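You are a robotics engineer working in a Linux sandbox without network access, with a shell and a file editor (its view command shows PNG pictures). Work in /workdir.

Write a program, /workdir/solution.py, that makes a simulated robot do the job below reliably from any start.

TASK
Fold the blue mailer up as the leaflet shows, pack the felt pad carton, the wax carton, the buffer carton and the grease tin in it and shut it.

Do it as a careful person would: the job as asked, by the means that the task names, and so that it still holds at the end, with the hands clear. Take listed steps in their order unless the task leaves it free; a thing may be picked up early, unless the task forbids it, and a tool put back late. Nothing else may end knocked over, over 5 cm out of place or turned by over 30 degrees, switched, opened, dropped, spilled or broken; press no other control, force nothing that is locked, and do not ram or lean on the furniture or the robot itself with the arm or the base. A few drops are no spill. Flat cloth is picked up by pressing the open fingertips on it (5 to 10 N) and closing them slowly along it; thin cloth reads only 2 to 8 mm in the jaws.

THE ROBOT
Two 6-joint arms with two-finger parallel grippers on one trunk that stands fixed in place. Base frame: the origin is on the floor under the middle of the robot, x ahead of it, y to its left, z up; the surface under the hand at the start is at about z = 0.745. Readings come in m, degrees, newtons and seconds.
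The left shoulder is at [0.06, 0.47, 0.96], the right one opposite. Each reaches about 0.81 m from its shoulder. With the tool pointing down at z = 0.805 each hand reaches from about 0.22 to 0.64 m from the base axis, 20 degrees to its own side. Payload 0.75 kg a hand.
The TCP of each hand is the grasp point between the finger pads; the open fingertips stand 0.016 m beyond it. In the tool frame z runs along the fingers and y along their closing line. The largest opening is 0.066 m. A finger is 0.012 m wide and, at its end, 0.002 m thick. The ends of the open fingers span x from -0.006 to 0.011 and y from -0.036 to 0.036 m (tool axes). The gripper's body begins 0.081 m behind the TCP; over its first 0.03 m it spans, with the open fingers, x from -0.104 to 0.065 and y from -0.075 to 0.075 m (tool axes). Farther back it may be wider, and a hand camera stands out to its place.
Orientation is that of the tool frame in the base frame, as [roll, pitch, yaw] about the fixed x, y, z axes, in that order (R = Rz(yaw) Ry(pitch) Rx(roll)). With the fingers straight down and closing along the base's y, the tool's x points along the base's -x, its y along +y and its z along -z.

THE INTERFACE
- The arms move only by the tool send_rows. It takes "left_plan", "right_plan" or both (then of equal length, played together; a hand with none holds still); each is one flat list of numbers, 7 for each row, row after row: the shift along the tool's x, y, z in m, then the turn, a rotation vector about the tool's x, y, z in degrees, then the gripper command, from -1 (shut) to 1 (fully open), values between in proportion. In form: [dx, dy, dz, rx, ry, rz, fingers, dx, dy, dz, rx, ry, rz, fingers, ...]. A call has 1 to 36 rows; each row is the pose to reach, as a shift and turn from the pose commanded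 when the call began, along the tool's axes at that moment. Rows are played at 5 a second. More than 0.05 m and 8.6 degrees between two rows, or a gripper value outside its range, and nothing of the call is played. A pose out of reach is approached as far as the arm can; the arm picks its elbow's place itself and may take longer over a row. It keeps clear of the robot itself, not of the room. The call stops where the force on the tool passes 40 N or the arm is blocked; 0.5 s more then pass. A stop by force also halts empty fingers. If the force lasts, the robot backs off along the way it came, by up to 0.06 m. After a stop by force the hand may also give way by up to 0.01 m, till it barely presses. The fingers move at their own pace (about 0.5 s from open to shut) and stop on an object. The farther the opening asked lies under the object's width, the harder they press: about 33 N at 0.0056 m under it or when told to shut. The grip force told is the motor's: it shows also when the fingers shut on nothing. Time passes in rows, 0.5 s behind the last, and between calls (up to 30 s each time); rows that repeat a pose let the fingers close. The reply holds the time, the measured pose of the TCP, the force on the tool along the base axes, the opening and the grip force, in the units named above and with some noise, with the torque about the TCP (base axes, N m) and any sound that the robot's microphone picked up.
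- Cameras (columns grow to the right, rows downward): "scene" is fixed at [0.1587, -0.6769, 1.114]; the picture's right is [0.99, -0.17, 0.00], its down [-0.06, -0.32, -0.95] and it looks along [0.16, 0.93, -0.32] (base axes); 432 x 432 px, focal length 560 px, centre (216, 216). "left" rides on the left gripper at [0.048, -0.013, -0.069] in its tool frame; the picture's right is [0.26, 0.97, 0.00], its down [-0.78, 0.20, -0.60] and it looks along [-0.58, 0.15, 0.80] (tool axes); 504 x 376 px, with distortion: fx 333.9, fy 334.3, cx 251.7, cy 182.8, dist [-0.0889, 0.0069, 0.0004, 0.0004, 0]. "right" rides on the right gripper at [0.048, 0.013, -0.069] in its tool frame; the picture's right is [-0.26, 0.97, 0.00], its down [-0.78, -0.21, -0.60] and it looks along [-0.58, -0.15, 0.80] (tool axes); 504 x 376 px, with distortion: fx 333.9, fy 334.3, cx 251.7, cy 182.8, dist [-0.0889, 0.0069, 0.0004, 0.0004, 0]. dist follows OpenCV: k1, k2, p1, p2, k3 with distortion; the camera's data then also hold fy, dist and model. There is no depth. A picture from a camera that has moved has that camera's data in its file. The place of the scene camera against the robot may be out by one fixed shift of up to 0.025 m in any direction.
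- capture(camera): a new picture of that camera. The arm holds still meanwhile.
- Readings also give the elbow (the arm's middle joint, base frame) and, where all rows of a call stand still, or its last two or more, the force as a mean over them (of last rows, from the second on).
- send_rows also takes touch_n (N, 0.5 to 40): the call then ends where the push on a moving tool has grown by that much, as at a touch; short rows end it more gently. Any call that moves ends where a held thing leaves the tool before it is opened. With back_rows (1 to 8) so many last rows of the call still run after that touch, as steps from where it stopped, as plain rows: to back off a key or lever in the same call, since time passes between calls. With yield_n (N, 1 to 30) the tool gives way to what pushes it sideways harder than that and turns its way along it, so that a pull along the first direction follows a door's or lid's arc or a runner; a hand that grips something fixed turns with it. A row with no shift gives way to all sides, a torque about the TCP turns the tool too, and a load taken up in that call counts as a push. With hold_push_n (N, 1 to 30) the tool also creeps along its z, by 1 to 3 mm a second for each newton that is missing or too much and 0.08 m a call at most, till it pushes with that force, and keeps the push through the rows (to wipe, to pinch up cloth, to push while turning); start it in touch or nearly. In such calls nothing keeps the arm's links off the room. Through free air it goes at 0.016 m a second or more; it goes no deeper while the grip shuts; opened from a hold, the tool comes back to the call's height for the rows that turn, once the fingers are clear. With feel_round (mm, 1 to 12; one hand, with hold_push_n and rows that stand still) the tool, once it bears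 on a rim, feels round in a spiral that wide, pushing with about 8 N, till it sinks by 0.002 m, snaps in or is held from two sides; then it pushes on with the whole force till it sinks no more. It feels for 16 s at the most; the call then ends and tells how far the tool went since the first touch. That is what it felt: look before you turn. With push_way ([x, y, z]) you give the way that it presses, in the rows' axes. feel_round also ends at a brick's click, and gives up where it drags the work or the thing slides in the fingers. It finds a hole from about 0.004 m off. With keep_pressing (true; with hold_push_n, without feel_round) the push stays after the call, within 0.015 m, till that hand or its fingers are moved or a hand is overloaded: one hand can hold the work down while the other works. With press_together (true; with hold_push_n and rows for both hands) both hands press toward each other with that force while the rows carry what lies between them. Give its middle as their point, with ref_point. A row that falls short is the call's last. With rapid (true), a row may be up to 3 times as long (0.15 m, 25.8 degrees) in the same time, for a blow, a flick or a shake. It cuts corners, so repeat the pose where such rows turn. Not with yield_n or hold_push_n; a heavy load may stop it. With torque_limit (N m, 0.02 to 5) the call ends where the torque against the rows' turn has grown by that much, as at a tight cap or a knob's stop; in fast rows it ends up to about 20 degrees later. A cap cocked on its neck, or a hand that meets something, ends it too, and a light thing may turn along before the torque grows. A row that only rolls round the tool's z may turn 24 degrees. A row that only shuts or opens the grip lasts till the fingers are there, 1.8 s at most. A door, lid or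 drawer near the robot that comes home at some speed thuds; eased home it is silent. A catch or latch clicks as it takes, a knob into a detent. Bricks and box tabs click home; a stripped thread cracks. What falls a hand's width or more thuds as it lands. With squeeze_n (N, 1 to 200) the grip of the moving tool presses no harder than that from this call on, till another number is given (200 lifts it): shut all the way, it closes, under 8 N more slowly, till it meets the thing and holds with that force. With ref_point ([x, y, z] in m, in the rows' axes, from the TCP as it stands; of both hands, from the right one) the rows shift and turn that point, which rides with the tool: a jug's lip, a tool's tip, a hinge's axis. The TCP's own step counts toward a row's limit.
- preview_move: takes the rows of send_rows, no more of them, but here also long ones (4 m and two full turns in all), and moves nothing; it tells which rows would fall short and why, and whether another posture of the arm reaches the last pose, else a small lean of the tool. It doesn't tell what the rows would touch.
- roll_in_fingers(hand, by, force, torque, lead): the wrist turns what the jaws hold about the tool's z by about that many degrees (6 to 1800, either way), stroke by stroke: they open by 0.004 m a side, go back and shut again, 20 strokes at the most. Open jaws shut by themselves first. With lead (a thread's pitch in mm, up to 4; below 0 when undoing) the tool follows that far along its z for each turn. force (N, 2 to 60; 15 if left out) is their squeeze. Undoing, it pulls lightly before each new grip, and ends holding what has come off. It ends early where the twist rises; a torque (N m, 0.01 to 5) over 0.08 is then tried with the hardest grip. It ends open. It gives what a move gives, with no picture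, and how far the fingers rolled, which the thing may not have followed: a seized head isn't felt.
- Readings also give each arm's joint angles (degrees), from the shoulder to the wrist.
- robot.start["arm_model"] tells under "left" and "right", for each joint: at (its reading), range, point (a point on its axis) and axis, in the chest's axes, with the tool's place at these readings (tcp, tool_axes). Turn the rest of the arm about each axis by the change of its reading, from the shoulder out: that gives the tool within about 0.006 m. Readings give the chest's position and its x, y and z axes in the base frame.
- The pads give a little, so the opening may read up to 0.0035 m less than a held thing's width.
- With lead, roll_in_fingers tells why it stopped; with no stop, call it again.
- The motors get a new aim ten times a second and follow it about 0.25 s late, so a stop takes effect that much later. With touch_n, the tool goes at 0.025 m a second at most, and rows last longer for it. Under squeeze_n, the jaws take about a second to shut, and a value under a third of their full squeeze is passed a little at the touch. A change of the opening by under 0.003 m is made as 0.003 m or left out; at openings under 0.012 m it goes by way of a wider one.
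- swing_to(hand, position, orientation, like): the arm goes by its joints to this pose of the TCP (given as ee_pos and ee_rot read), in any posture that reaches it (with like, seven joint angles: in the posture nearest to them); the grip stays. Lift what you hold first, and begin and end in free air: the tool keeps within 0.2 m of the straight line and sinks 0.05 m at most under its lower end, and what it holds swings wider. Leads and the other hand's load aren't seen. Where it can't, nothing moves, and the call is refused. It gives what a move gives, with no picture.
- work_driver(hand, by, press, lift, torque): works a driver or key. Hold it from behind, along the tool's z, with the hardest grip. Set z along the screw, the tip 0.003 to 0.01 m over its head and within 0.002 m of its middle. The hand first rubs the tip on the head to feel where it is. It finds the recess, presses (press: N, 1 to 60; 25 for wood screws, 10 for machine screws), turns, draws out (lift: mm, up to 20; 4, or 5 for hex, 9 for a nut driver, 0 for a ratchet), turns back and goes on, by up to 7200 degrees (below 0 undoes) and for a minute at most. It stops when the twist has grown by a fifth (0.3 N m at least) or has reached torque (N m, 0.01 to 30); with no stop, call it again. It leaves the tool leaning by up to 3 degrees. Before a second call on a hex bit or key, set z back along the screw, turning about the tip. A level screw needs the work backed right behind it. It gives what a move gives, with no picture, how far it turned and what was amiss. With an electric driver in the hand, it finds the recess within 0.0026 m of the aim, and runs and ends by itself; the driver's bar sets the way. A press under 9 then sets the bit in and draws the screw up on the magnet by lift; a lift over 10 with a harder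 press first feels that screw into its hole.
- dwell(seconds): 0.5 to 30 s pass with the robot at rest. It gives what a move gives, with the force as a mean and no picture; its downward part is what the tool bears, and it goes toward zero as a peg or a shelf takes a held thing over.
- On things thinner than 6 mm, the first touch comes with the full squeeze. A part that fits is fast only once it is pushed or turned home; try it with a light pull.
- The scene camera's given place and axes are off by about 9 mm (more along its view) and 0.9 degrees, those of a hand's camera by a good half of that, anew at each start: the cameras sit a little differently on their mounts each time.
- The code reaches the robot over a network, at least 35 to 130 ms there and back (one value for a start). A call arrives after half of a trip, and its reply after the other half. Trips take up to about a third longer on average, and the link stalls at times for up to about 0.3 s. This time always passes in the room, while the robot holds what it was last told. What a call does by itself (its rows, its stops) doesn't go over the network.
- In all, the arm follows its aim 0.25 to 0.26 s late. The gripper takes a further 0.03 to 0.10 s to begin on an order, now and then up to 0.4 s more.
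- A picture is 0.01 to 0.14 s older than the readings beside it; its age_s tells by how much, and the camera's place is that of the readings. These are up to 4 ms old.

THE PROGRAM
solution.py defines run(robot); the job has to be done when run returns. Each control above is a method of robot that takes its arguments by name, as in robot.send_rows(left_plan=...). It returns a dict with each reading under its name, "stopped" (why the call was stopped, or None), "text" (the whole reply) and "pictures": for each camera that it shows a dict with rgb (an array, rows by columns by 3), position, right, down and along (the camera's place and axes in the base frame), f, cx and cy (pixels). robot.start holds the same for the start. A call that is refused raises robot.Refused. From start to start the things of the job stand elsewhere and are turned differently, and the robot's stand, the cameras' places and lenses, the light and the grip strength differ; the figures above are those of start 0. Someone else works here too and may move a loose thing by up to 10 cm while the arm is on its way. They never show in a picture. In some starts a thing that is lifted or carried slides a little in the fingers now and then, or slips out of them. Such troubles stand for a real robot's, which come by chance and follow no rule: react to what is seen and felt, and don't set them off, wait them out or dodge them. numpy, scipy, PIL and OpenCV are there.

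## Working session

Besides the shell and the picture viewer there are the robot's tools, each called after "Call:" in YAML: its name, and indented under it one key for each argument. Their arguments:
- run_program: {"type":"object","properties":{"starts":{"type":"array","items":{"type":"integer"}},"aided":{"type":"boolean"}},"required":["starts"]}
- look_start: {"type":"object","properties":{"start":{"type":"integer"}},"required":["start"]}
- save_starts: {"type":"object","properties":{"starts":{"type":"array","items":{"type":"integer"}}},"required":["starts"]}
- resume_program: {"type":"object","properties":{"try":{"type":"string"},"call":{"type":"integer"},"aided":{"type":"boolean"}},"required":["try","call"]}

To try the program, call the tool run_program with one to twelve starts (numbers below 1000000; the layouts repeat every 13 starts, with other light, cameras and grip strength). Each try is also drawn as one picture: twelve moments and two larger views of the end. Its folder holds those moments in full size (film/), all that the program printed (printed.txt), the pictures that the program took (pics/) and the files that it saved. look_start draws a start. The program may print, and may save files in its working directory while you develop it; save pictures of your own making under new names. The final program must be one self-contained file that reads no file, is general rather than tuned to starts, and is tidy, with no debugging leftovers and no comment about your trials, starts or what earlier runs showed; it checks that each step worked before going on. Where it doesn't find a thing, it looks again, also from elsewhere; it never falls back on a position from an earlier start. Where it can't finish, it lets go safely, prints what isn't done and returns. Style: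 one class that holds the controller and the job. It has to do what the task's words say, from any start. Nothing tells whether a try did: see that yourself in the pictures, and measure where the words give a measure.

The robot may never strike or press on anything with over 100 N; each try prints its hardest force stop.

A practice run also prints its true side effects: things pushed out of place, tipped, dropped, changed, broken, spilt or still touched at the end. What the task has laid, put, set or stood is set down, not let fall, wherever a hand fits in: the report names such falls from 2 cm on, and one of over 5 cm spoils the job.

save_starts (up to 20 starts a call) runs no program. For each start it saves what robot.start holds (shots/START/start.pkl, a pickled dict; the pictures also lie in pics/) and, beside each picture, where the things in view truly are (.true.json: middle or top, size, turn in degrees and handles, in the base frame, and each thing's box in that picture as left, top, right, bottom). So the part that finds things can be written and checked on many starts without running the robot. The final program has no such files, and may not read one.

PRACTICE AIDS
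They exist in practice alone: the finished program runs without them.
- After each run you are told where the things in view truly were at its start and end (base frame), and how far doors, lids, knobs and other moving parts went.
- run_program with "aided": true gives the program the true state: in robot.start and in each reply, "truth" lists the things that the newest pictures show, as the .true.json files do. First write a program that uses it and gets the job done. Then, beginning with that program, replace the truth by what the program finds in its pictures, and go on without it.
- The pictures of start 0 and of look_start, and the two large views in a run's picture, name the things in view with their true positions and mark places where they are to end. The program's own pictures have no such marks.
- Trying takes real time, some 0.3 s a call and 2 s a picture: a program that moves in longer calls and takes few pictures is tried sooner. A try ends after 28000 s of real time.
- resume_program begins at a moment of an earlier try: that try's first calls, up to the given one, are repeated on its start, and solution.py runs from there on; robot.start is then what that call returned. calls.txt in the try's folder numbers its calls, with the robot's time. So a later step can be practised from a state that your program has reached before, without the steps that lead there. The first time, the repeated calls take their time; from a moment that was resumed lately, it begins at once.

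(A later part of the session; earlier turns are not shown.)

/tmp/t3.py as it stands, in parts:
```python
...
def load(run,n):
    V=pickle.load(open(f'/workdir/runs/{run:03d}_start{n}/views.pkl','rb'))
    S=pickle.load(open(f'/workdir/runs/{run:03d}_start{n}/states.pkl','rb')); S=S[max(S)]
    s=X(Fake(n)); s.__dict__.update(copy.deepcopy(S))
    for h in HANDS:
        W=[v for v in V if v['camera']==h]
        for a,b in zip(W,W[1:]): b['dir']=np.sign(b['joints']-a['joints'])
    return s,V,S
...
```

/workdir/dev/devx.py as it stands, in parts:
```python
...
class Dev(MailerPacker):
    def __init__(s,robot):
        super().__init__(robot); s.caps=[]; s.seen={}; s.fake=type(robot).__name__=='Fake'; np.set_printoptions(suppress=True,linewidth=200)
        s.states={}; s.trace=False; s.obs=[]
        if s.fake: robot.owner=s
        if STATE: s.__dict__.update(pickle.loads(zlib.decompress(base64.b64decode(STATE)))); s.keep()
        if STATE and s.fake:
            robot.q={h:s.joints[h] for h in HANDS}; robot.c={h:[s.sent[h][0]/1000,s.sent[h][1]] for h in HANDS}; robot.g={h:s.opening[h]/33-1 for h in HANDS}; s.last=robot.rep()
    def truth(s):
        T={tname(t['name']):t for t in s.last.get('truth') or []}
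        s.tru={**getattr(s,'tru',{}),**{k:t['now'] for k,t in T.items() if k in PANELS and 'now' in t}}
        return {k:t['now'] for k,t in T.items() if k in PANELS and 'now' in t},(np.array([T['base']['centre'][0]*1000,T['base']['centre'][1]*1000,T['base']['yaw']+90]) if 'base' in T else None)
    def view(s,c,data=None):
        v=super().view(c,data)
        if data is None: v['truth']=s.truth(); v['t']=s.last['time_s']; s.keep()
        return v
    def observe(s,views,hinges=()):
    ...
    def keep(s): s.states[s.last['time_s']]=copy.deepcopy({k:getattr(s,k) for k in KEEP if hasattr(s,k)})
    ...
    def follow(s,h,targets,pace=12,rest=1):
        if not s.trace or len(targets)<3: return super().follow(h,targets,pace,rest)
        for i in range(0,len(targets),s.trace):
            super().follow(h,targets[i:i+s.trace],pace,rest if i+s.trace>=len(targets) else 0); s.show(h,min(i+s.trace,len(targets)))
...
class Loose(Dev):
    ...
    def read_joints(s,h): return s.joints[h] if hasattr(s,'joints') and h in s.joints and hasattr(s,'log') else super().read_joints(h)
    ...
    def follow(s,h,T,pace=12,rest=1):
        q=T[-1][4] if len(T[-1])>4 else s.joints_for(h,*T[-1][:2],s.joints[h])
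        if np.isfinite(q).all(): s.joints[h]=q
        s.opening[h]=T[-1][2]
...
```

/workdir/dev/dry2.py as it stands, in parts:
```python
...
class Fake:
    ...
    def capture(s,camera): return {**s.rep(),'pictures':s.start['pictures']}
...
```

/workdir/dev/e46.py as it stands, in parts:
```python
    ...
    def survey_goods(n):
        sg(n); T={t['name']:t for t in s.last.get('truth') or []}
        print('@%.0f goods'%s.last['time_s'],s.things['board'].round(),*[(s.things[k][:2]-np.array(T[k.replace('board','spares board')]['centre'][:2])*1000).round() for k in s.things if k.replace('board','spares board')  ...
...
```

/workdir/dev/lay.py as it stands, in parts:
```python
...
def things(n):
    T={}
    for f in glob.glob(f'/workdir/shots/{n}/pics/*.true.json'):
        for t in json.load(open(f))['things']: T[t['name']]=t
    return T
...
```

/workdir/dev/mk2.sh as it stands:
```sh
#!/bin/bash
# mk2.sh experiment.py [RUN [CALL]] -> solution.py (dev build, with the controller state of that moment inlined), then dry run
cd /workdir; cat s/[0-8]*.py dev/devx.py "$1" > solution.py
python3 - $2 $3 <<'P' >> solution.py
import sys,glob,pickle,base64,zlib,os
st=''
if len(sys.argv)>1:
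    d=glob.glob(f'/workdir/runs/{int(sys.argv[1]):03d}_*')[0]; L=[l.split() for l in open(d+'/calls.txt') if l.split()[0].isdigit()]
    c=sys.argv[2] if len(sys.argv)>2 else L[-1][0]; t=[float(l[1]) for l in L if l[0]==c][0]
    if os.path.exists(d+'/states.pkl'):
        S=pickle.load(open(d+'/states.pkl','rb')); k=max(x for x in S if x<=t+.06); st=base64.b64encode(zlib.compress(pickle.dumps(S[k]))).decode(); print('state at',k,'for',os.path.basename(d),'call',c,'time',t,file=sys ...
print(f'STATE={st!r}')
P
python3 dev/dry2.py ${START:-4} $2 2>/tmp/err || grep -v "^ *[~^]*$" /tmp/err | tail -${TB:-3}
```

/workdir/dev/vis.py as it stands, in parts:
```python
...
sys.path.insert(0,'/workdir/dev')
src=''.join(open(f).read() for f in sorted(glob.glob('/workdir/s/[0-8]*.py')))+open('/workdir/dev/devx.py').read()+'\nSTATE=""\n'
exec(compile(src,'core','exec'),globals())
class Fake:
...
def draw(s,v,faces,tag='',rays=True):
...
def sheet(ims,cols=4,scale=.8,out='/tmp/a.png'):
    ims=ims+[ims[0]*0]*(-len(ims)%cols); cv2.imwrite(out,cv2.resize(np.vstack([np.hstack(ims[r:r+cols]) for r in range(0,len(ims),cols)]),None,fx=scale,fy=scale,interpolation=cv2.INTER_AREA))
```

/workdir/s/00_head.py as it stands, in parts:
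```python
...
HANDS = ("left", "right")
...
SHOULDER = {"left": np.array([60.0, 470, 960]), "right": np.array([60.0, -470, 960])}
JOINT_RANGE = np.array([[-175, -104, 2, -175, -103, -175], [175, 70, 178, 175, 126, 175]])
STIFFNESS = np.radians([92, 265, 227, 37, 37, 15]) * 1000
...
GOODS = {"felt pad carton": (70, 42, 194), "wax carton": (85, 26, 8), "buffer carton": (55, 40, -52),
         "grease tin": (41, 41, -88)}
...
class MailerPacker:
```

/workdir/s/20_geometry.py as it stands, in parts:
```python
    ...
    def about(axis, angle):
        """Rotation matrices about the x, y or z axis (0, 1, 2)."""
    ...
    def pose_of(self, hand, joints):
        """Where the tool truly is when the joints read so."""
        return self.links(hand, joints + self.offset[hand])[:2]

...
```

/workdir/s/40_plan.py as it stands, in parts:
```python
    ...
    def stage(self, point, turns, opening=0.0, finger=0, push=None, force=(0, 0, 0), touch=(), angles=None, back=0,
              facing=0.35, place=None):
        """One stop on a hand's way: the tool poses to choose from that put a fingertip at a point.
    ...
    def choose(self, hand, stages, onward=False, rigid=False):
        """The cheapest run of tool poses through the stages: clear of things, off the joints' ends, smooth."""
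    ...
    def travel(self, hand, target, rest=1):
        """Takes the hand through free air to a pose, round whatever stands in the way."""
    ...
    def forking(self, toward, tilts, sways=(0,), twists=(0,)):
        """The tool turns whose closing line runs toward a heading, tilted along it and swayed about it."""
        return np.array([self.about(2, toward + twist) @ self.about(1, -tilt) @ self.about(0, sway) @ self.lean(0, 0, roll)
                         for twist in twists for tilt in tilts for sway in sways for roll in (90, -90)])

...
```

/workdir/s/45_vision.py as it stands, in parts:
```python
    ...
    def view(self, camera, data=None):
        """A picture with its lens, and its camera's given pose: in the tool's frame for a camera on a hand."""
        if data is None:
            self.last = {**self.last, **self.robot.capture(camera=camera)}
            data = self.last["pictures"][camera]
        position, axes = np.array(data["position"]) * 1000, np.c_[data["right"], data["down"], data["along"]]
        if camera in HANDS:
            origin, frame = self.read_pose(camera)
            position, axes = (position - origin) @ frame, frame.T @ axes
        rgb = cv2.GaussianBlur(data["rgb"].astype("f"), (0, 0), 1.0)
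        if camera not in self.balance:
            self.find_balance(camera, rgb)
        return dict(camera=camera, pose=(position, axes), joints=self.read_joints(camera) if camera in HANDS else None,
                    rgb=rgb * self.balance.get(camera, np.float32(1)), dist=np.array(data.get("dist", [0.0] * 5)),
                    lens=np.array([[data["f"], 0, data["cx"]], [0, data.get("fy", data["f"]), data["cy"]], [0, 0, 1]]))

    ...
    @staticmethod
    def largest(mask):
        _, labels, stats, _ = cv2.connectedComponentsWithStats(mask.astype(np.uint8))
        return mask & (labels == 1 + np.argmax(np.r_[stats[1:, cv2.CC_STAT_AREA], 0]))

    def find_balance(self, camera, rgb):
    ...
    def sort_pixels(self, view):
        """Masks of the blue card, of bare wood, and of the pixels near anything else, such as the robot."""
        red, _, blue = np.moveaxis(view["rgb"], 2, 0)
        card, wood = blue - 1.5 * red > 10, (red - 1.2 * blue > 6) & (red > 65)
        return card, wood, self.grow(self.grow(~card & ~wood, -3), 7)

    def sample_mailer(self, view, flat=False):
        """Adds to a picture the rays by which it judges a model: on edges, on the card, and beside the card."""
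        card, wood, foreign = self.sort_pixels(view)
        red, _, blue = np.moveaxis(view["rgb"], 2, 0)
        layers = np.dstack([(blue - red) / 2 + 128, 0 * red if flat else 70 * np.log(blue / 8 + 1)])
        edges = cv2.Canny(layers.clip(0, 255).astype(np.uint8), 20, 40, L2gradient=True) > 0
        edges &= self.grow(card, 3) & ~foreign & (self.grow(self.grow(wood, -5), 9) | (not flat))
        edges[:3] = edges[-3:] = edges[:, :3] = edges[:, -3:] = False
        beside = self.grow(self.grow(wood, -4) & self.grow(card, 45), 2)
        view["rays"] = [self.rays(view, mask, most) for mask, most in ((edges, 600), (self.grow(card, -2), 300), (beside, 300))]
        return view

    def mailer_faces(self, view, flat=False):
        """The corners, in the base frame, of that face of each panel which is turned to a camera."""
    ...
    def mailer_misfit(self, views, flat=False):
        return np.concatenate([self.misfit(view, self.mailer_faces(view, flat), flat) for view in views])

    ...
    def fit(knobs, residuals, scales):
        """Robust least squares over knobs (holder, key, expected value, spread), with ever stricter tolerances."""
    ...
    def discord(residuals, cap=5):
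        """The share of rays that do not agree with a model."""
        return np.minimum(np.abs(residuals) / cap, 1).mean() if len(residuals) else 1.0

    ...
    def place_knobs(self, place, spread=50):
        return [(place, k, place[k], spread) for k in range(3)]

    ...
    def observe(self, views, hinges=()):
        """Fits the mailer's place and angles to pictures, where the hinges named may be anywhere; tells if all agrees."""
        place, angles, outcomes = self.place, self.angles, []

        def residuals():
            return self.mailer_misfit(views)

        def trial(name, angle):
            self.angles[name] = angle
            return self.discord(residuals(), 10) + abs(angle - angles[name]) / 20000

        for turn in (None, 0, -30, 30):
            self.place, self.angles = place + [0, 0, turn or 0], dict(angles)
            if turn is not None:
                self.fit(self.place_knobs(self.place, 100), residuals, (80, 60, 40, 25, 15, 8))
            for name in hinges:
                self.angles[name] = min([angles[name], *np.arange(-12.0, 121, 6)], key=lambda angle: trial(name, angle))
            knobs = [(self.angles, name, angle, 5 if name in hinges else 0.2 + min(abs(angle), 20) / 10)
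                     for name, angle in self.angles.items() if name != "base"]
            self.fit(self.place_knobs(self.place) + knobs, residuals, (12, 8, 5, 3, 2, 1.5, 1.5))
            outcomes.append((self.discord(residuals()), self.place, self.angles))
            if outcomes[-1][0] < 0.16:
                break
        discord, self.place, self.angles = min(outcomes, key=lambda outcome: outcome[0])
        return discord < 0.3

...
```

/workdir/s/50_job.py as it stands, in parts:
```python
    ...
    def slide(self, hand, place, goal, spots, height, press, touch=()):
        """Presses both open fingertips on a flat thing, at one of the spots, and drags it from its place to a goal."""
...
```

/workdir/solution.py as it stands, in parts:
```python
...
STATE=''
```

Call:
run_program:
  starts: [6,12,0]
  aided: true

```text
start 6: the program ran to its end; ended at 176 s after 98 calls; force stops 0; side effects: spares kit was pushed out of place; picture: runs/087_start6/film.png
truly, at the start (base frame, m): blue mailer middle [0.36, 0.341, 0.746], turned -64.0 degrees; felt pad carton middle [0.549, -0.035, 0.763], turned -101.0 degrees; blue mailer inside top [0.364, 0.343, 0.748], turned -64.0 degrees; wax carton middle [0.483, -0.021, 0.763], turned -101.0 degrees; buffer carton middle [0.418, -0.008, 0.763], turned -101.0 degrees; grease tin middle [0.341, -0.036, 0.763], turned -101.0 degrees; spares board middle [0.453, -0.015, 0.749], turned -101.0 degrees; blue mailer right inner wall middle [0.453, 0.156, 0.746], turned to 0.0 degrees (shut 90.0, open 0.0); blue mailer right front ear middle [0.334, 0.186, 0.746], turned to -0.0 degrees (shut 90.0, open 0.0); blue mailer front wall middle [0.276, 0.3, 0.746], turned to 0.0 degrees (shut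 90.0, open 0.0); blue mailer right wall top middle [0.437, 0.188, 0.746], turned to 0.0 degrees (shut 90.0, open 0.0); blue mailer back wall middle [0.444, 0.383, 0.746], turned to -0.0 degrees (shut 90.0, open 0.0); blue mailer left outer wall middle [0.299, 0.463, 0.746], turned to 0.0 degrees (shut 90.0, open 0.0); blue mailer right outer wall middle [0.421, 0.22, 0.746], turned to 0.0 degrees (shut 90.0, open 0.0); blue mailer left front ear middle [0.22, 0.414, 0.746], turned to -0.0 degrees (shut 90.0, open 0.0); blue mailer left back ear middle [0.386, 0.497, 0.746], turned to 0.0 degrees (shut 90.0, open 0.0)
truly, at the end (base frame, m): blue mailer middle [0.36, 0.341, 0.746], turned -64.0 degrees; felt pad carton middle [0.565, -0.151, 0.763], turned -121.0 degrees; blue mailer inside top [0.364, 0.343, 0.748], turned -64.0 degrees; wax carton middle [0.506, -0.116, 0.763], turned -121.0 degrees; buffer carton middle [0.45, -0.082, 0.763], turned -121.0 degrees; grease tin middle [0.369, -0.081, 0.763], turned -122.0 degrees; blue mailer left inner wall middle [0.268, 0.527, 0.746], turned to 0.0 degrees (shut 90.0, open 0.0); blue mailer left wall top middle [0.283, 0.495, 0.746], turned to 0.0 degrees (shut 90.0, open 0.0); blue mailer left outer wall middle [0.299, 0.463, 0.746], turned to 0.0 degrees (shut 90.0, open 0.0); blue mailer left front ear middle [0.22, 0.414, 0.746], turned to -0.0 degrees (shut 90.0, open 0.0); blue mailer left back ear middle [0.386, 0.497, 0.746], turned to 0.0 degrees (shut 90.0, open 0.0); spares board middle [0.481, -0.101, 0.749], turned -121.0 degrees; blue mailer left lid wing middle [0.476, 0.529, 0.746], turned to 0.0 degrees (shut 90.0, open 0.0); blue mailer front wall middle [0.276, 0.3, 0.746], turned to 0.0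 degrees (shut 90.0, open 0.0); blue mailer back wall middle [0.444, 0.383, 0.746], turned to -0.0 degrees (shut 90.0, open 0.0); blue mailer lid middle [0.527, 0.424, 0.746], turned to -0.0 degrees (shut 90.0, open 0.0)
truly, parts that move: blue mailer right inner wall turns from 90 (shut) to 0 (open) degrees: 0 at the start, 0 to 0 on the way, 0 at the end; blue mailer right front ear turns from 90 (shut) to 0 (open) degrees: -0 at the start, -0 to -0 on the way, -0 at the end; blue mailer front wall turns from 90 (shut) to 0 (open) degrees: 0 at the start, 0 to 0 on the way, 0 at the end; blue mailer right wall top turns from 90 (shut) to 0 (open) degrees: 0 at the start, 0 to 0 on the way, 0 at the end; blue mailer back wall turns from 90 (shut) to 0 (open) degrees: -0 at the start, -0 to -0 on the way, -0 at the end; blue mailer left outer wall turns from 90 (shut) to 0 (open) degrees: 0 at the start, 0 to 0 on the way, 0 at the end; blue mailer right outer wall turns from 90 (shut) to 0 (open) degrees: 0 at the start, 0 to 0 on the way, 0 at the end; blue mailer left front ear turns from 90 (shut) to 0 (open) degrees: -0 at the start, -0 to -0 on the way, -0 at the end
@91 goods [451. -13. 170.] [-2.  2.] [1. 2.] [3. 4.] [-0.  2.] [1. 3.]
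@119 goods [465. -56. 158.] [-4.  2.] [-1.  4.] [1. 4.] [-2.  5.] [1. 5.]
@141 goods [471. -76. 154.] [-4.  2.] [-0.  4.] [1. 4.] [-2.  4.] [1. 5.]
ERR not found: grease tin
 M360,341,26

start 12: the program ran to its end; ended at 328 s after 167 calls; force stops 0; side effects: spares kit was pushed out of place; spares box front is still touched; picture: runs/087_start12/film.png
truly, at the start (base frame, m): blue mailer middle [0.431, 0.313, 0.746], turned -71.0 degrees; felt pad carton middle [0.464, -0.048, 0.763], turned 46.0 degrees; blue mailer inside top [0.435, 0.315, 0.748], turned -71.0 degrees; wax carton middle [0.513, -0.095, 0.763], turned 46.0 degrees; buffer carton middle [0.56, -0.141, 0.763], turned 46.0 degrees; grease tin middle [0.64, -0.159, 0.763], turned 46.0 degrees; blue mailer right front ear middle [0.385, 0.163, 0.746], turned to -0.0 degrees (shut 90.0, open 0.0); blue mailer front wall middle [0.342, 0.283, 0.746], turned to 0.0 degrees (shut 90.0, open 0.0); blue mailer right outer wall middle [0.475, 0.185, 0.746], turned to 0.0 degrees (shut 90.0, open 0.0); blue mailer right wall top middle [0.487, 0.151, 0.746], turned to 0.0 degrees (shut 90.0, open 0.0); blue mailer right inner wall middle [0.499, 0.117, 0.746], turned to 0.0 degrees (shut 90.0, open 0.0); blue mailer left front ear middle [0.302, 0.404, 0.746], turned to -0.0 degrees (shut 90.0, open 0.0); blue mailer right back ear middle [0.56, 0.223, 0.746], turned to 0.0 degrees (shut 90.0, open 0.0); blue mailer back wall middle [0.52, 0.344, 0.746], turned to -0.0 degrees (shut 90.0, open 0.0); blue mailer left outer wall middle [0.387, 0.442, 0.746], turned to 0.0 degrees (shut 90.0, open 0.0)
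truly, at the end (base frame, m): blue mailer middle [0.389, 0.206, 0.747], turned -68.0 degrees; felt pad carton middle [0.451, -0.137, 0.763], turned 52.0 degrees; blue mailer inside top [0.393, 0.208, 0.748], turned -68.0 degrees; wax carton middle [0.505, -0.179, 0.763], turned 52.0 degrees; buffer carton middle [0.557, -0.219, 0.763], turned 52.0 degrees; grease tin middle [0.638, -0.229, 0.763], turned 52.0 degrees; blue mailer right front ear middle [0.35, 0.053, 0.747], turned to 0.0 degrees (shut 90.0, open 0.0); blue mailer front wall middle [0.302, 0.171, 0.746], turned to 0.0 degrees (shut 90.0, open 0.0); blue mailer right outer wall middle [0.439, 0.08, 0.747], turned to 0.0 degrees (shut 90.0, open 0.0); blue mailer right wall top middle [0.453, 0.046, 0.747], turned to 0.0 degrees (shut 90.0, open 0.0); blue mailer right inner wall middle [0.466, 0.014, 0.747], turned to 0.0 degrees (shut 90.0, open 0.0); blue mailer right back ear middle [0.522, 0.122, 0.747], turned to 0.0 degrees (shut 90.0, open 0.0); blue mailer back wall middle [0.477, 0.241, 0.747], turned to -0.0 degrees (shut 90.0, open 0.0); blue mailer left back ear middle [0.428, 0.358, 0.753], turned to 13.3 degrees (shut 90.0, open 0.0); blue mailer left front ear middle [0.256, 0.29, 0.747], turned to 0.0 degrees (shut 90.0, open 0.0); blue mailer left outer wall middle [0.339, 0.332, 0.747], turned to -0.0 degrees (shut 90.0, open 0.0)
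truly, parts that move: blue mailer right front ear turns from 90 (shut) to 0 (open) degrees: -0 at the start, -0 to -0 on the way, 0 at the end; blue mailer front wall turns from 90 (shut) to 0 (open) degrees: 0 at the start, 0 to 0 on the way, 0 at the end; blue mailer right outer wall turns from 90 (shut) to 0 (open) degrees: 0 at the start, 0 to 0 on the way, 0 at the end; blue mailer right wall top turns from 90 (shut) to 0 (open) degrees: 0 at the start, 0 to 0 on the way, 0 at the end; blue mailer right inner wall turns from 90 (shut) to 0 (open) degrees: 0 at the start, 0 to 0 on the way, 0 at the end; blue mailer left front ear turns from 90 (shut) to 0 (open) degrees: -0 at the start, -0 to -0 on the way, 0 at the end; blue mailer right back ear turns from 90 (shut) to 0 (open) degrees: 0 at the start, 0 to 0 on the way, 0 at the end; blue mailer back wall turns from 90 (shut) to 0 (open) degrees: -0 at the start, -0 to -0 on the way, -0 at the end
@81 goods [ 534. -123.  136.] [ 0. -7.] [ 1. -7.] [ 2. -4.] [ 0. -8.] [ 1. -6.]
@100 goods [ 527. -205.  142.] [-2. -8.] [ 1. -6.] [ 1. -3.] [ 0. -7.] [ 1. -4.]
@106 obs0 0.11 438,310,18 e7,-3,-1
@126 obs1 0.43 396,222,36 e-13,-35,15
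@133 obs2 0.11 415,254,21 e6,-3,-0
@148 obs3 0.23 388,211,20 e1,-0,-3
@164 obs4 0.15 391,206,21 e3,-1,-1
@293 obs5 0.11 392,201,22 e4,-6,-0
@304 obs6 0.13 392,202,22 e4,-5,-0
@320.8 floor 2.0 l 95,121,8 e 4,-2,2 F -2,8,-0 w65.9  M389,206,22 lbe=1
@322.7 pried l 94,109,42 e 4,-3,4 F 2,4,-3 w65.9  lbe=38
@327 obs7 0.11 394,201,21 e5,-5,-1 bw=0 lbe=16
['stopped', 'text', 'taken', 'truth', 'pictures']

start 0: the program crashed; ended at 50 s after 21 calls; force stops 0; side effects: none; picture: runs/087_start0/film.png
truly, at the start (base frame, m): blue mailer middle [0.284, 0.305, 0.746], turned -96.0 degrees; felt pad carton middle [0.331, -0.221, 0.763], turned 160.0 degrees; blue mailer inside top [0.288, 0.305, 0.748], turned -96.0 degrees; wax carton middle [0.354, -0.157, 0.763], turned 160.0 degrees; buffer carton middle [0.376, -0.095, 0.763], turned 160.0 degrees; grease tin middle [0.361, -0.015, 0.763], turned 160.0 degrees; spares board middle [0.364, -0.129, 0.749], turned 160.0 degrees; blue mailer right back ear middle [0.362, 0.168, 0.746], turned to 0.0 degrees (shut 90.0, open 0.0); blue mailer back wall middle [0.377, 0.295, 0.746], turned to -0.0 degrees (shut 90.0, open 0.0); blue mailer right outer wall middle [0.269, 0.17, 0.746], turned to 0.0 degrees (shut 90.0, open 0.0); blue mailer right lid wing middle [0.457, 0.169, 0.746], turned to 0.0 degrees (shut 90.0, open 0.0); blue mailer right wall top middle [0.265, 0.134, 0.746], turned to 0.0 degrees (shut 90.0, open 0.0); blue mailer right inner wall middle [0.261, 0.099, 0.746], turned to 0.0 degrees (shut 90.0, open 0.0); blue mailer lid middle [0.469, 0.284, 0.746], turned to -0.0 degrees (shut 90.0, open 0.0); blue mailer right front ear middle [0.177, 0.189, 0.746], turned to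 -0.0 degrees (shut 90.0, open 0.0); blue mailer front wall middle [0.19, 0.315, 0.746], turned to 0.0 degrees (shut 90.0, open 0.0)
truly, at the end (base frame, m): blue mailer middle [0.284, 0.305, 0.746], turned -96.0 degrees; felt pad carton middle [0.331, -0.221, 0.763], turned 160.0 degrees; blue mailer inside top [0.288, 0.305, 0.748], turned -96.0 degrees; wax carton middle [0.354, -0.157, 0.763], turned 160.0 degrees; buffer carton middle [0.376, -0.095, 0.763], turned 160.0 degrees; grease tin middle [0.361, -0.015, 0.763], turned 160.0 degrees; blue mailer right inner wall middle [0.261, 0.099, 0.746], turned to 0.0 degrees (shut 90.0, open 0.0); blue mailer right wall top middle [0.265, 0.134, 0.746], turned to 0.0 degrees (shut 90.0, open 0.0); blue mailer right back ear middle [0.362, 0.168, 0.746], turned to 0.0 degrees (shut 90.0, open 0.0); blue mailer left inner wall middle [0.307, 0.511, 0.746], turned to 0.0 degrees (shut 90.0, open 0.0); blue mailer right outer wall middle [0.269, 0.17, 0.746], turned to 0.0 degrees (shut 90.0, open 0.0); blue mailer left wall top middle [0.303, 0.476, 0.746], turned to 0.0 degrees (shut 90.0, open 0.0); blue mailer left outer wall middle [0.299, 0.44, 0.746], turned to 0.0 degrees (shut 90.0, open 0.0); blue mailer right lid wing middle [0.457, 0.169, 0.746], turned to 0.0 degrees (shut 90.0, open 0.0); blue mailer left front ear middle [0.206, 0.442, 0.746], turned to -0.0 degrees (shut 90.0, open 0.0); spares board middle [0.364, -0.129, 0.749], turned 160.0 degrees
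truly, parts that move: blue mailer right back ear turns from 90 (shut) to 0 (open) degrees: 0 at the start, 0 to 0 on the way, 0 at the end; blue mailer back wall turns from 90 (shut) to 0 (open) degrees: -0 at the start, -0 to -0 on the way, -0 at the end; blue mailer right outer wall turns from 90 (shut) to 0 (open) degrees: 0 at the start, 0 to 0 on the way, 0 at the end; blue mailer right lid wing turns from 90 (shut) to 0 (open) degrees: 0 at the start, 0 to 0 on the way, 0 at the end; blue mailer right wall top turns from 90 (shut) to 0 (open) degrees: 0 at the start, 0 to 0 on the way, 0 at the end; blue mailer right inner wall turns from 90 (shut) to 0 (open) degrees: 0 at the start, 0 to 0 on the way, 0 at the end; blue mailer lid turns from 90 (shut) to 0 (open) degrees: -0 at the start, -0 to -0 on the way, -0 at the end; blue mailer right front ear turns from 90 (shut) to 0 (open) degrees: -0 at the start, -0 to -0 on the way, -0 at the end
Traceback (most recent call last):
  File "solution.py", line 1322, in run
    try: exp(s)
         ~~~^^^
  File "solution.py", line 1356, in exp
    s.lay_out(); s.survey()
    ~~~~~~~~~^^
  File "solution.py", line 1218, in lay_out
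    self.take_bearings(4)
    ~~~~~~~~~~~~~~~~~~^^^
  File "solution.py", line 1188, in take_bearings
    if self.calibrate(count):
       ~~~~~~~~~~~~~~^^^^^^^
  File "solution.py", line 693, in calibrate
    self.travel(hand, (None, None, OPEN, None, chosen.pop(nearest)), 3)
    ~~~~~~~~~~~^^^^^^^^^^^^^^^^^^^^^^^^^^^^^^^^^^^^^^^^^^^^^^^^^^^^^^^^
  File "solution.py", line 433, in travel
    nodes = np.vstack([ends, nodes[gap(nodes) > 25]])
                                   ~~~^^^^^^^
  File "solution.py", line 418, in gap
    fingers, body, _ = self.room(hand, joints, max(opening, self.opening[hand]), clouds)
                       ~~~~~~~~~^^^^^^^^^^^^^^^^^^^^^^^^^^^^^^^^^^^^^^^^^^^^^^^^^^^^^^^^
  File "solution.py", line 230, in room
    body = np.minimum(body, cKDTree(np.vstack(clouds)).query(forearm)[0].min(0) - 45)
                            ~~~~~~~~~~~~~~~~~~~~~~~~~~~~~~~~^^^^^^^^^
  File "scipy/spatial/_ckdtree.pyx", line 794, in scipy.spatial._ckdtree.cKDTree.query
ValueError: 'x' must be finite, check for nan or inf values
```

```bash
cd /workdir; sed -i 's/\[\[-175, -104, 2, -175/[[-175, -104, 16, -175/' s/00_head.py; python3 - <<'P'
f='s/45_vision.py'; t=open(f).read()
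t=t.replace('''        if data is None:
            self.last = {**self.last, **self.robot.capture(camera=camera)}
            data = self.last["pictures"][camera]
''','''        data = data or self.robot.capture(camera=camera)["pictures"][camera]
''')
open(f,'w').write(t)
f='dev/devx.py'; t=open(f).read()
t=t.replace("""        v=super().view(c,data)
        if data is None: v['truth']=s.truth(); v['t']=s.last['time_s']; s.keep()
""","""        if data is not None: return super().view(c,data)
        r=s.robot.capture(camera=c); s.last={**s.last,'truth':r.get('truth')}; v=super().view(c,r['pictures'][c])
        v['truth']=s.truth(); v['t']=s.last['time_s']; s.keep()
""")
open(f,'w').write(t)
P
awk '$2>85 && $2<112' runs/087_start6/calls.txt | paste -sd' '
cat > /tmp/t8.py <<'E'
exec(open('/workdir/dev/vis.py').read())
def loadobs(run,n):
    return pickle.load(open(f'/workdir/runs/{run:03d}_start{n}/obs.pkl','rb'))
def setup(s,o):
    s.offset,s.mount,s.place,s.angles=copy.deepcopy((o['offset'],o['mount'],o['place'],o['angles']))
    return [s.sample_mailer({**v,'rgb':cv2.imdecode(v['rgb'],1).astype('f')}) for v in o['views']]
if __name__=='__main__':
    run,n=int(sys.argv[1]),int(sys.argv[2]); O=loadobs(run,n); s=Dev(Fake(n%13)); ims=[]
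    for i in eval(sys.argv[3]):
        o=O[i]; V=setup(s,o); s.place,s.angles=o['outplace'],o['out']
        if len(sys.argv)>4: V=setup(s,o); MailerPacker.observe(s,V,o['hinges']); print(s.place.round(),o['trueplace'],'%.2f'%s.discord(s.mailer_misfit(V)))
        ims+=[draw(s,v,s.mailer_faces(v),'%d %.2f'%(i,s.discord(s.mailer_misfit([v])))) for v in V]+[np.zeros((376,504,3),np.uint8)]*(3-len(V))
    sheet(ims,3,1)
E
cp /tmp/t8.py dev/obs.py; python3 dev/obs.py 87 12 1,3,7
```

```text
34 87.2 s send_rows 35 88.2 s send_rows 36 88.3 s capture 37 90.2 s send_rows 38 91.2 s send_rows 39 91.3 s capture 40 95.6 s send_rows 41 98.7 s send_rows 42 99.9 s send_rows 43 101.2 s send_rows 44 106.3 s send_rows 45 108.4 s send_rows 46 111.5 s send_rows
```

View /tmp/a.png

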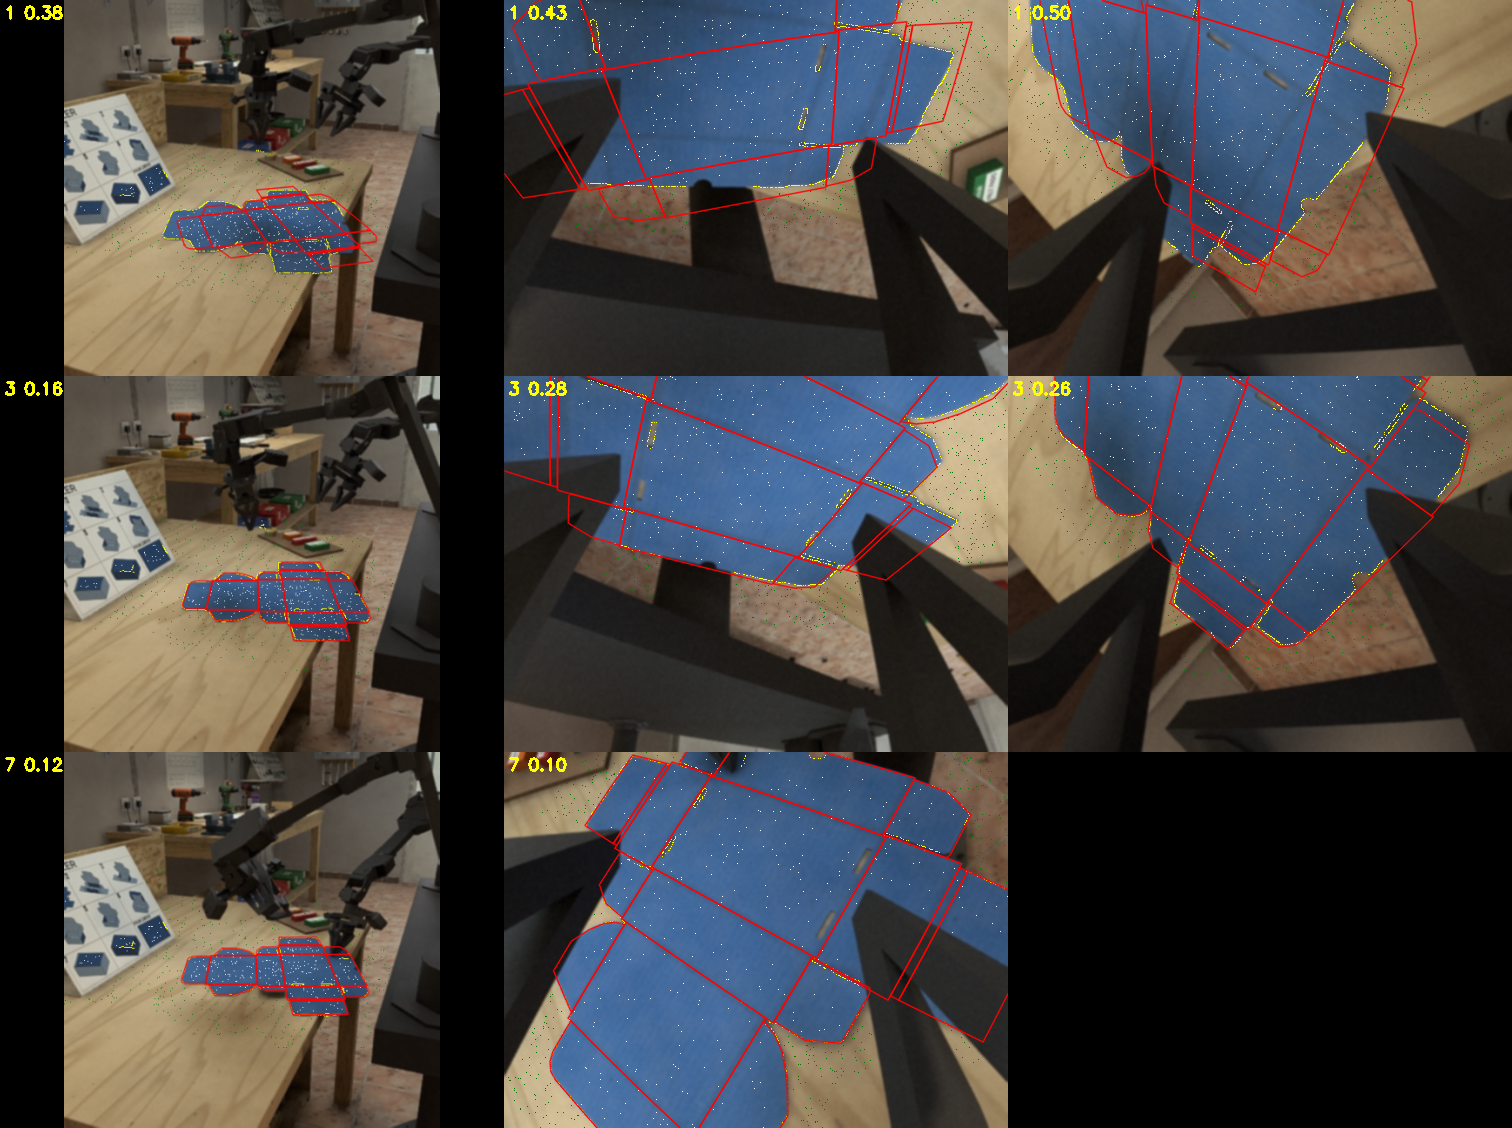

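```bash
cd /workdir; python3 - <<'P'
f='s/45_vision.py'; t=open(f).read()
t=t.replace("""        card, wood, foreign = self.sort_pixels(view)
        red, _, blue = np.moveaxis(view["rgb"], 2, 0)
        layers""","""        card, wood, foreign = self.sort_pixels(view)
        card = self.largest(card, 0.25)
        red, _, blue = np.moveaxis(view["rgb"], 2, 0)
        layers""")
t=t.replace("""    def largest(mask):
        _, labels, stats, _ = cv2.connectedComponentsWithStats(mask.astype(np.uint8))
        return mask & (labels == 1 + np.argmax(np.r_[stats[1:, cv2.CC_STAT_AREA], 0]))
""","""    def largest(mask, share=1.0):
        \"\"\"The patches of a mask that have at least a share of the largest one's area.\"\"\"
        _, labels, stats, _ = cv2.connectedComponentsWithStats(mask.astype(np.uint8))
        areas = np.r_[0, stats[1:, cv2.CC_STAT_AREA]]
        return mask & (areas >= share * areas.max())[labels]
""")
t=t.replace("""        for turn in (None, 0, -30, 30):
            self.place, self.angles = place + [0, 0, turn or 0], dict(angles)
            if turn is not None:
                self.fit(self.place_knobs(self.place, 100), residuals, (80, 60, 40, 25, 15, 8))
""","""        areas = [{**view, "rays": [view["rays"][0][:0], *view["rays"][1:]]} for view in views]
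        for turn in (None, 0, -30, 30):
            self.place, self.angles = place + [0, 0, turn or 0], dict(angles)
            if turn is not None:
                self.fit(self.place_knobs(self.place, 100), lambda: self.mailer_misfit(areas), (80, 80, 60, 60, 40, 40, 25, 15, 8, 5))
""")
open(f,'w').write(t)
P
python3 dev/obs.py 87 12 1,3 redo
cat > dev/e47.py <<'E'
def exp(s):
    def bd():
        for t in s.last.get('truth') or []:
            if t['name']=='spares board': return '%s %s'%(t['centre'][:2],t['yaw'])
        return ''
    ang=s.ang; s.ang=lambda:bd(); s.place=np.array([0.,0,0]); s.place[1]=900
    spots = [(u, v, 0) for u in range(-60, 61, 20) for v in (-58, 58)]
    s.trace=1
    for press in (10,20):
        p=s.things['board']; s.slide('right',p,p-[0,70,0],spots,9,press,['board']); s.survey_goods([k for k in GOODS if k!='grease tin'])
E
START=6 dev/mk2.sh dev/e47.py 87 39 2>&1 | tail -4
```

```text
[412. 251.  17.] [409. 257.  21.] 0.29
[392. 208.  22.] [387. 211.  23.] 0.11
state at 91.2 for 087_start6 call 39 time 91.3
  File "/workdir/solution.py", line 1361, in exp
    p=s.things['board']; s.slide('right',p,p-[0,70,0],spots,9,press,['board']); s.survey_goods([k for k in GOODS if k!='grease tin'])
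KeyError: 'board'
```

```bash
cd /workdir; sed -i 's/    s.trace=1/    s.trace=1\n    if s.fake: s.survey_goods=lambda n:s.mark("board",np.array([451,-13,170.]),*BOARD)\n    s.survey_goods(GOODS)/' dev/e47.py; START=6 dev/mk2.sh dev/e47.py 87 39 2>&1 | tail -4
```

```text
state at 91.2 for 087_start6 call 39 time 91.3
slide r q5 51 cost 2 gap 40 40 40 40 40 40 40 40 40 | 80/20/180 80/20/180 80/20/180 80/20/180
slide r q5 51 cost 1 gap 40 40 40 40 40 40 40 40 40 | 80/20/180 80/20/180 80/20/180 80/20/180
dry ok: robot 26 s, cpu 0.6 s, max rotvec step 7.6
```

Call:
resume_program:
  try: "087_start6"
  call: 39
  aided: true

```text
start 6: the program crashed; ended at 91 s after 0 calls; force stops 0; side effects: none; picture: runs/088_start6/film.png
truly, at the start (base frame, m): blue mailer middle [0.36, 0.341, 0.746], turned -64.0 degrees; felt pad carton middle [0.549, -0.035, 0.763], turned -101.0 degrees; blue mailer inside top [0.364, 0.343, 0.748], turned -64.0 degrees; wax carton middle [0.483, -0.021, 0.763], turned -101.0 degrees; buffer carton middle [0.418, -0.008, 0.763], turned -101.0 degrees; grease tin middle [0.341, -0.036, 0.763], turned -101.0 degrees; spares board middle [0.453, -0.015, 0.749], turned -101.0 degrees; blue mailer right inner wall middle [0.453, 0.156, 0.746], turned to 0.0 degrees (shut 90.0, open 0.0); blue mailer right front ear middle [0.334, 0.186, 0.746], turned to -0.0 degrees (shut 90.0, open 0.0); blue mailer front wall middle [0.276, 0.3, 0.746], turned to 0.0 degrees (shut 90.0, open 0.0); blue mailer right wall top middle [0.437, 0.188, 0.746], turned to 0.0 degrees (shut 90.0, open 0.0); blue mailer back wall middle [0.444, 0.383, 0.746], turned to -0.0 degrees (shut 90.0, open 0.0); blue mailer left outer wall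 middle [0.299, 0.463, 0.746], turned to 0.0 degrees (shut 90.0, open 0.0); blue mailer right outer wall middle [0.421, 0.22, 0.746], turned to 0.0 degrees (shut 90.0, open 0.0); blue mailer left front ear middle [0.22, 0.414, 0.746], turned to -0.0 degrees (shut 90.0, open 0.0); blue mailer left back ear middle [0.386, 0.497, 0.746], turned to 0.0 degrees (shut 90.0, open 0.0)
truly, at the end (base frame, m): blue mailer middle [0.36, 0.341, 0.746], turned -64.0 degrees; felt pad carton middle [0.549, -0.035, 0.763], turned -101.0 degrees; blue mailer inside top [0.364, 0.343, 0.748], turned -64.0 degrees; wax carton middle [0.483, -0.021, 0.763], turned -101.0 degrees; buffer carton middle [0.418, -0.008, 0.763], turned -101.0 degrees; grease tin middle [0.341, -0.036, 0.763], turned -101.0 degrees; blue mailer left inner wall middle [0.268, 0.527, 0.746], turned to 0.0 degrees (shut 90.0, open 0.0); blue mailer left wall top middle [0.283, 0.495, 0.746], turned to 0.0 degrees (shut 90.0, open 0.0); blue mailer left outer wall middle [0.299, 0.463, 0.746], turned to 0.0 degrees (shut 90.0, open 0.0); blue mailer left front ear middle [0.22, 0.414, 0.746], turned to -0.0 degrees (shut 90.0, open 0.0); blue mailer left back ear middle [0.386, 0.497, 0.746], turned to 0.0 degrees (shut 90.0, open 0.0); spares board middle [0.453, -0.015, 0.749], turned -101.0 degrees; blue mailer left lid wing middle [0.476, 0.529, 0.746], turned to 0.0 degrees (shut 90.0, open 0.0); blue mailer right inner wall middle [0.453, 0.156, 0.746], turned to 0.0 degrees (shut 90.0, open 0.0); blue mailer right front ear middle [0.334, 0.186, 0.746], turned to -0.0 degrees (shut 90.0, open 0.0); blue mailer front wall middle [0.276, 0.3, 0.746], turned to 0.0 degrees (shut 90.0, open 0.0)
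truly, parts that move: blue mailer right inner wall turns from 90 (shut) to 0 (open) degrees: 0 at the start, 0 to 0 on the way, 0 at the end; blue mailer right front ear turns from 90 (shut) to 0 (open) degrees: -0 at the start, -0 to -0 on the way, -0 at the end; blue mailer front wall turns from 90 (shut) to 0 (open) degrees: 0 at the start, 0 to 0 on the way, 0 at the end; blue mailer right wall top turns from 90 (shut) to 0 (open) degrees: 0 at the start, 0 to 0 on the way, 0 at the end; blue mailer back wall turns from 90 (shut) to 0 (open) degrees: -0 at the start, -0 to -0 on the way, -0 at the end; blue mailer left outer wall turns from 90 (shut) to 0 (open) degrees: 0 at the start, 0 to 0 on the way, 0 at the end; blue mailer right outer wall turns from 90 (shut) to 0 (open) degrees: 0 at the start, 0 to 0 on the way, 0 at the end; blue mailer left front ear turns from 90 (shut) to 0 (open) degrees: -0 at the start, -0 to -0 on the way, -0 at the end
Traceback (most recent call last):
  File "solution.py", line 1324, in run
    s=Dev(robot)
  File "solution.py", line 1245, in __init__
    super().__init__(robot); s.caps=[]; s.seen={}; s.fake=type(robot).__name__=='Fake'; np.set_printoptions(suppress=True,linewidth=200)
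    ~~~~~~~~~~~~~~~~^^^^^^^
  File "solution.py", line 83, in __init__
    self.eye = {hand: self.view(hand, robot.start["pictures"][hand])["pose"] for hand in HANDS}
                                      ~~~~~~~~~~~~~~~~~~~~~~~^^^^^^
KeyError: 'left'
```

```bash
cd /workdir; python3 - <<'P'
f='dev/devx.py'; t=open(f).read()
t=t.replace("        super().__init__(robot); s.caps","        if STATE: pics=robot.start.get('pictures'); robot.start['pictures']={h:'x' for h in HANDS}\n        super().__init__(robot)\n        if STATE: robot.start['pictures']=pics\n        s.caps")
t=t.replace("        if data is not None: return super().view(c,data)","        if data=='x': return {'pose':None}\n        if data is not None: return super().view(c,data)")
open(f,'w').write(t)
f='dev/mk2.sh'; t=open(f).read()
t=t.replace("c=sys.argv[2] if len(sys.argv)>2 else L[-1][0];","c=sys.argv[2] if len(sys.argv)>2 else L[-1][0]; c=[l[0] for l in L if int(l[0])<=int(c) and l[-1]!='capture'][-1];")
t=t.replace("k=max(x for x in S if x<=t+.06)","t2=max(float(l[1]) for i,l in enumerate(L) if int(l[0])>=int(c) and all(m[-1]=='capture' for m in L[int(c):i+1])); k=max(x for x in S if x<=t+.06)")
open(f,'w').write(t)
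P
head -3 runs/087_start6/calls.txt; START=6 dev/mk2.sh dev/e47.py 87 39 2>&1 | tail -4
```

```text
1 0.4 s capture
2 0.5 s capture
3 1.7 s capture
state at 91.2 for 087_start6 call 38 time 91.2
slide r q5 51 cost 2 gap 40 40 40 40 40 40 40 40 40 | 80/20/180 80/20/180 80/20/180 80/20/180
slide r q5 51 cost 1 gap 40 40 40 40 40 40 40 40 40 | 80/20/180 80/20/180 80/20/180 80/20/180
dry ok: robot 26 s, cpu 0.6 s, max rotvec step 7.6
```

Call:
resume_program:
  try: "087_start6"
  call: 38
  aided: true

```text
start 6: the program ran to its end; ended at 134 s after 29 calls; force stops 0; side effects: none; picture: runs/089_start6/film.png
truly, at the start (base frame, m): blue mailer middle [0.36, 0.341, 0.746], turned -64.0 degrees; felt pad carton middle [0.549, -0.035, 0.763], turned -101.0 degrees; blue mailer inside top [0.364, 0.343, 0.748], turned -64.0 degrees; wax carton middle [0.483, -0.021, 0.763], turned -101.0 degrees; buffer carton middle [0.418, -0.008, 0.763], turned -101.0 degrees; grease tin middle [0.341, -0.036, 0.763], turned -101.0 degrees; spares board middle [0.453, -0.015, 0.749], turned -101.0 degrees; blue mailer right inner wall middle [0.453, 0.156, 0.746], turned to 0.0 degrees (shut 90.0, open 0.0); blue mailer right front ear middle [0.334, 0.186, 0.746], turned to -0.0 degrees (shut 90.0, open 0.0); blue mailer front wall middle [0.276, 0.3, 0.746], turned to 0.0 degrees (shut 90.0, open 0.0); blue mailer right wall top middle [0.437, 0.188, 0.746], turned to 0.0 degrees (shut 90.0, open 0.0); blue mailer back wall middle [0.444, 0.383, 0.746], turned to -0.0 degrees (shut 90.0, open 0.0); blue mailer left outer wall middle [0.299, 0.463, 0.746], turned to 0.0 degrees (shut 90.0, open 0.0); blue mailer right outer wall middle [0.421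, 0.22, 0.746], turned to 0.0 degrees (shut 90.0, open 0.0); blue mailer left front ear middle [0.22, 0.414, 0.746], turned to -0.0 degrees (shut 90.0, open 0.0); blue mailer left back ear middle [0.386, 0.497, 0.746], turned to 0.0 degrees (shut 90.0, open 0.0)
truly, at the end (base frame, m): blue mailer middle [0.36, 0.341, 0.746], turned -64.0 degrees; felt pad carton middle [0.555, -0.065, 0.763], turned -106.0 degrees; blue mailer inside top [0.364, 0.343, 0.748], turned -64.0 degrees; wax carton middle [0.49, -0.046, 0.763], turned -106.0 degrees; buffer carton middle [0.427, -0.027, 0.763], turned -107.0 degrees; grease tin middle [0.348, -0.048, 0.763], turned -107.0 degrees; blue mailer left inner wall middle [0.268, 0.527, 0.746], turned to 0.0 degrees (shut 90.0, open 0.0); blue mailer left wall top middle [0.283, 0.495, 0.746], turned to 0.0 degrees (shut 90.0, open 0.0); blue mailer left outer wall middle [0.299, 0.463, 0.746], turned to 0.0 degrees (shut 90.0, open 0.0); blue mailer left front ear middle [0.22, 0.414, 0.746], turned to -0.0 degrees (shut 90.0, open 0.0); blue mailer left back ear middle [0.386, 0.497, 0.746], turned to 0.0 degrees (shut 90.0, open 0.0); spares board middle [0.461, -0.038, 0.749], turned -107.0 degrees; blue mailer left lid wing middle [0.476, 0.529, 0.746], turned to 0.0 degrees (shut 90.0, open 0.0); blue mailer front wall middle [0.276, 0.3, 0.746], turned to 0.0 degrees (shut 90.0, open 0.0); blue mailer back wall middle [0.444, 0.383, 0.746], turned to -0.0 degrees (shut 90.0, open 0.0); blue mailer right inner wall middle [0.453, 0.156, 0.746], turned to 0.0 degrees (shut 90.0, open 0.0)
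truly, parts that move: blue mailer right inner wall turns from 90 (shut) to 0 (open) degrees: 0 at the start, 0 to 0 on the way, 0 at the end; blue mailer right front ear turns from 90 (shut) to 0 (open) degrees: -0 at the start, -0 to -0 on the way, -0 at the end; blue mailer front wall turns from 90 (shut) to 0 (open) degrees: 0 at the start, 0 to 0 on the way, 0 at the end; blue mailer right wall top turns from 90 (shut) to 0 (open) degrees: 0 at the start, 0 to 0 on the way, 0 at the end; blue mailer back wall turns from 90 (shut) to 0 (open) degrees: -0 at the start, -0 to -0 on the way, -0 at the end; blue mailer left outer wall turns from 90 (shut) to 0 (open) degrees: 0 at the start, 0 to 0 on the way, 0 at the end; blue mailer right outer wall turns from 90 (shut) to 0 (open) degrees: 0 at the start, 0 to 0 on the way, 0 at the end; blue mailer left front ear turns from 90 (shut) to 0 (open) degrees: -0 at the start, -0 to -0 on the way, -0 at the end
1 r 478,-985,13 e -2,-1,2 F 6,9,2 w65.8 [0.455, -0.018] -102.0
2 r 478,-1007,10 e -2,-2,-1 F 6,5,2 w65.8 [0.456, -0.024] -104.0
3 r 476,-1034,4 e -4,-7,-7 F 9,7,-4 w66.0 [0.456, -0.024] -104.0
4 r 476,-1054,4 e -3,-7,-7 F 8,6,-4 w66.0 [0.456, -0.024] -104.0
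1 r 473,-1002,11 e -3,-6,1 F 4,9,11 w65.6 [0.459, -0.033] -105.0
2 r 473,-1034,2 e -3,-17,-8 F 3,7,7 w65.6 [0.461, -0.038] -107.0
3 r 469,-1045,2 e -8,-7,-8 F 6,10,4 w65.8 [0.461, -0.038] -107.0
4 r 467,-1064,3 e -9,-5,-7 F 5,11,4 w65.6 [0.461, -0.038] -107.0
```

```bash
cd /workdir; cat > dev/e47.py <<'E'
def exp(s):
    def T(n):
        for t in s.last.get('truth') or []:
            if t['name']==n: return np.array([t['centre'][0]*1000,t['centre'][1]*1000,t['yaw']+90])
        return np.array([453,-15,-11.]) if 'board' in n else np.array([360,341,26.])
    s.view('right'); s.obstacles={}
    h='right'
    for sway,tilt,op,press,d in ((0,0,66,12,1),(0,0,66,12,-1),(-10,0,66,12,1),(-10,0,66,12,-1),(-25,0,66,12,1),(-25,0,66,12,-1),(-40,0,66,12,1),(-40,0,66,12,-1),(0,0,66,20,1),(0,0,66,20,-1),(-25,0,66,20,1),(-25,0,66,20,-1)):
        p=T('spares board'); 
        if p[2]>90: p[2]-=180
        g=p+np.r_[s.about(2,p[2])[:2,0]*40*d,0]; R=s.forking(0,[tilt],[-sway])
        st=[s.stage(np.array([-25*d,-60,9.+up]),R,op,0,np.array([0,0,-1.]),(d*f*.4*(q is g),0,-f),None,place=q) for q,up,f in ((p,40,0),(p,6,0),(p,0,press),(g,0,press),(g,2,0),(g,40,0))]
        way=s.choose(h,st,rigid=True); s.travel(h,way[0]); s.follow(h,way[1:2]); F0=np.array(s.last[h+'_force']); s.follow(h,way[2:3],pace=5,rest=2)
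        a=s.pose_of(h,s.read_joints(h))[0]; F1=np.array(s.last[h+'_force']); s.follow(h,way[3:4],pace=8,rest=2); b=s.pose_of(h,s.read_joints(h))[0]; F2=np.array(s.last[h+'_force']); q=T('spares board')
        print(sway,press,d,'hand',(b-a).round(),'board',(q-p).round()[:2],'F',(F1-F0).round(),(F2-F0).round()); s.follow(h,way[4:])
E
START=6 dev/mk2.sh dev/e47.py 87 39 2>&1 | tail -6
```

```text
0 20 -1 hand [-65.  25.   8.] board [0. 0.] F [0. 0. 0.] [0. 0. 0.]
exp r q5 36 cost 2 gap 40 40 40 40 40 40 | 52/25/-180 52/25/-180 52/25/-180 52/25/-180
-25 20 1 hand [ 68. -18.   7.] board [0. 0.] F [0. 0. 0.] [0. 0. 0.]
exp r q5 42 cost 1 gap 40 40 40 40 40 40 | 52/25/-180 52/25/-180 52/25/-180 52/25/-180
-25 20 -1 hand [-65.  22.   6.] board [0. 0.] F [0. 0. 0.] [0. 0. 0.]
dry ok: robot 96 s, cpu 1.0 s, max rotvec step 7.7
```

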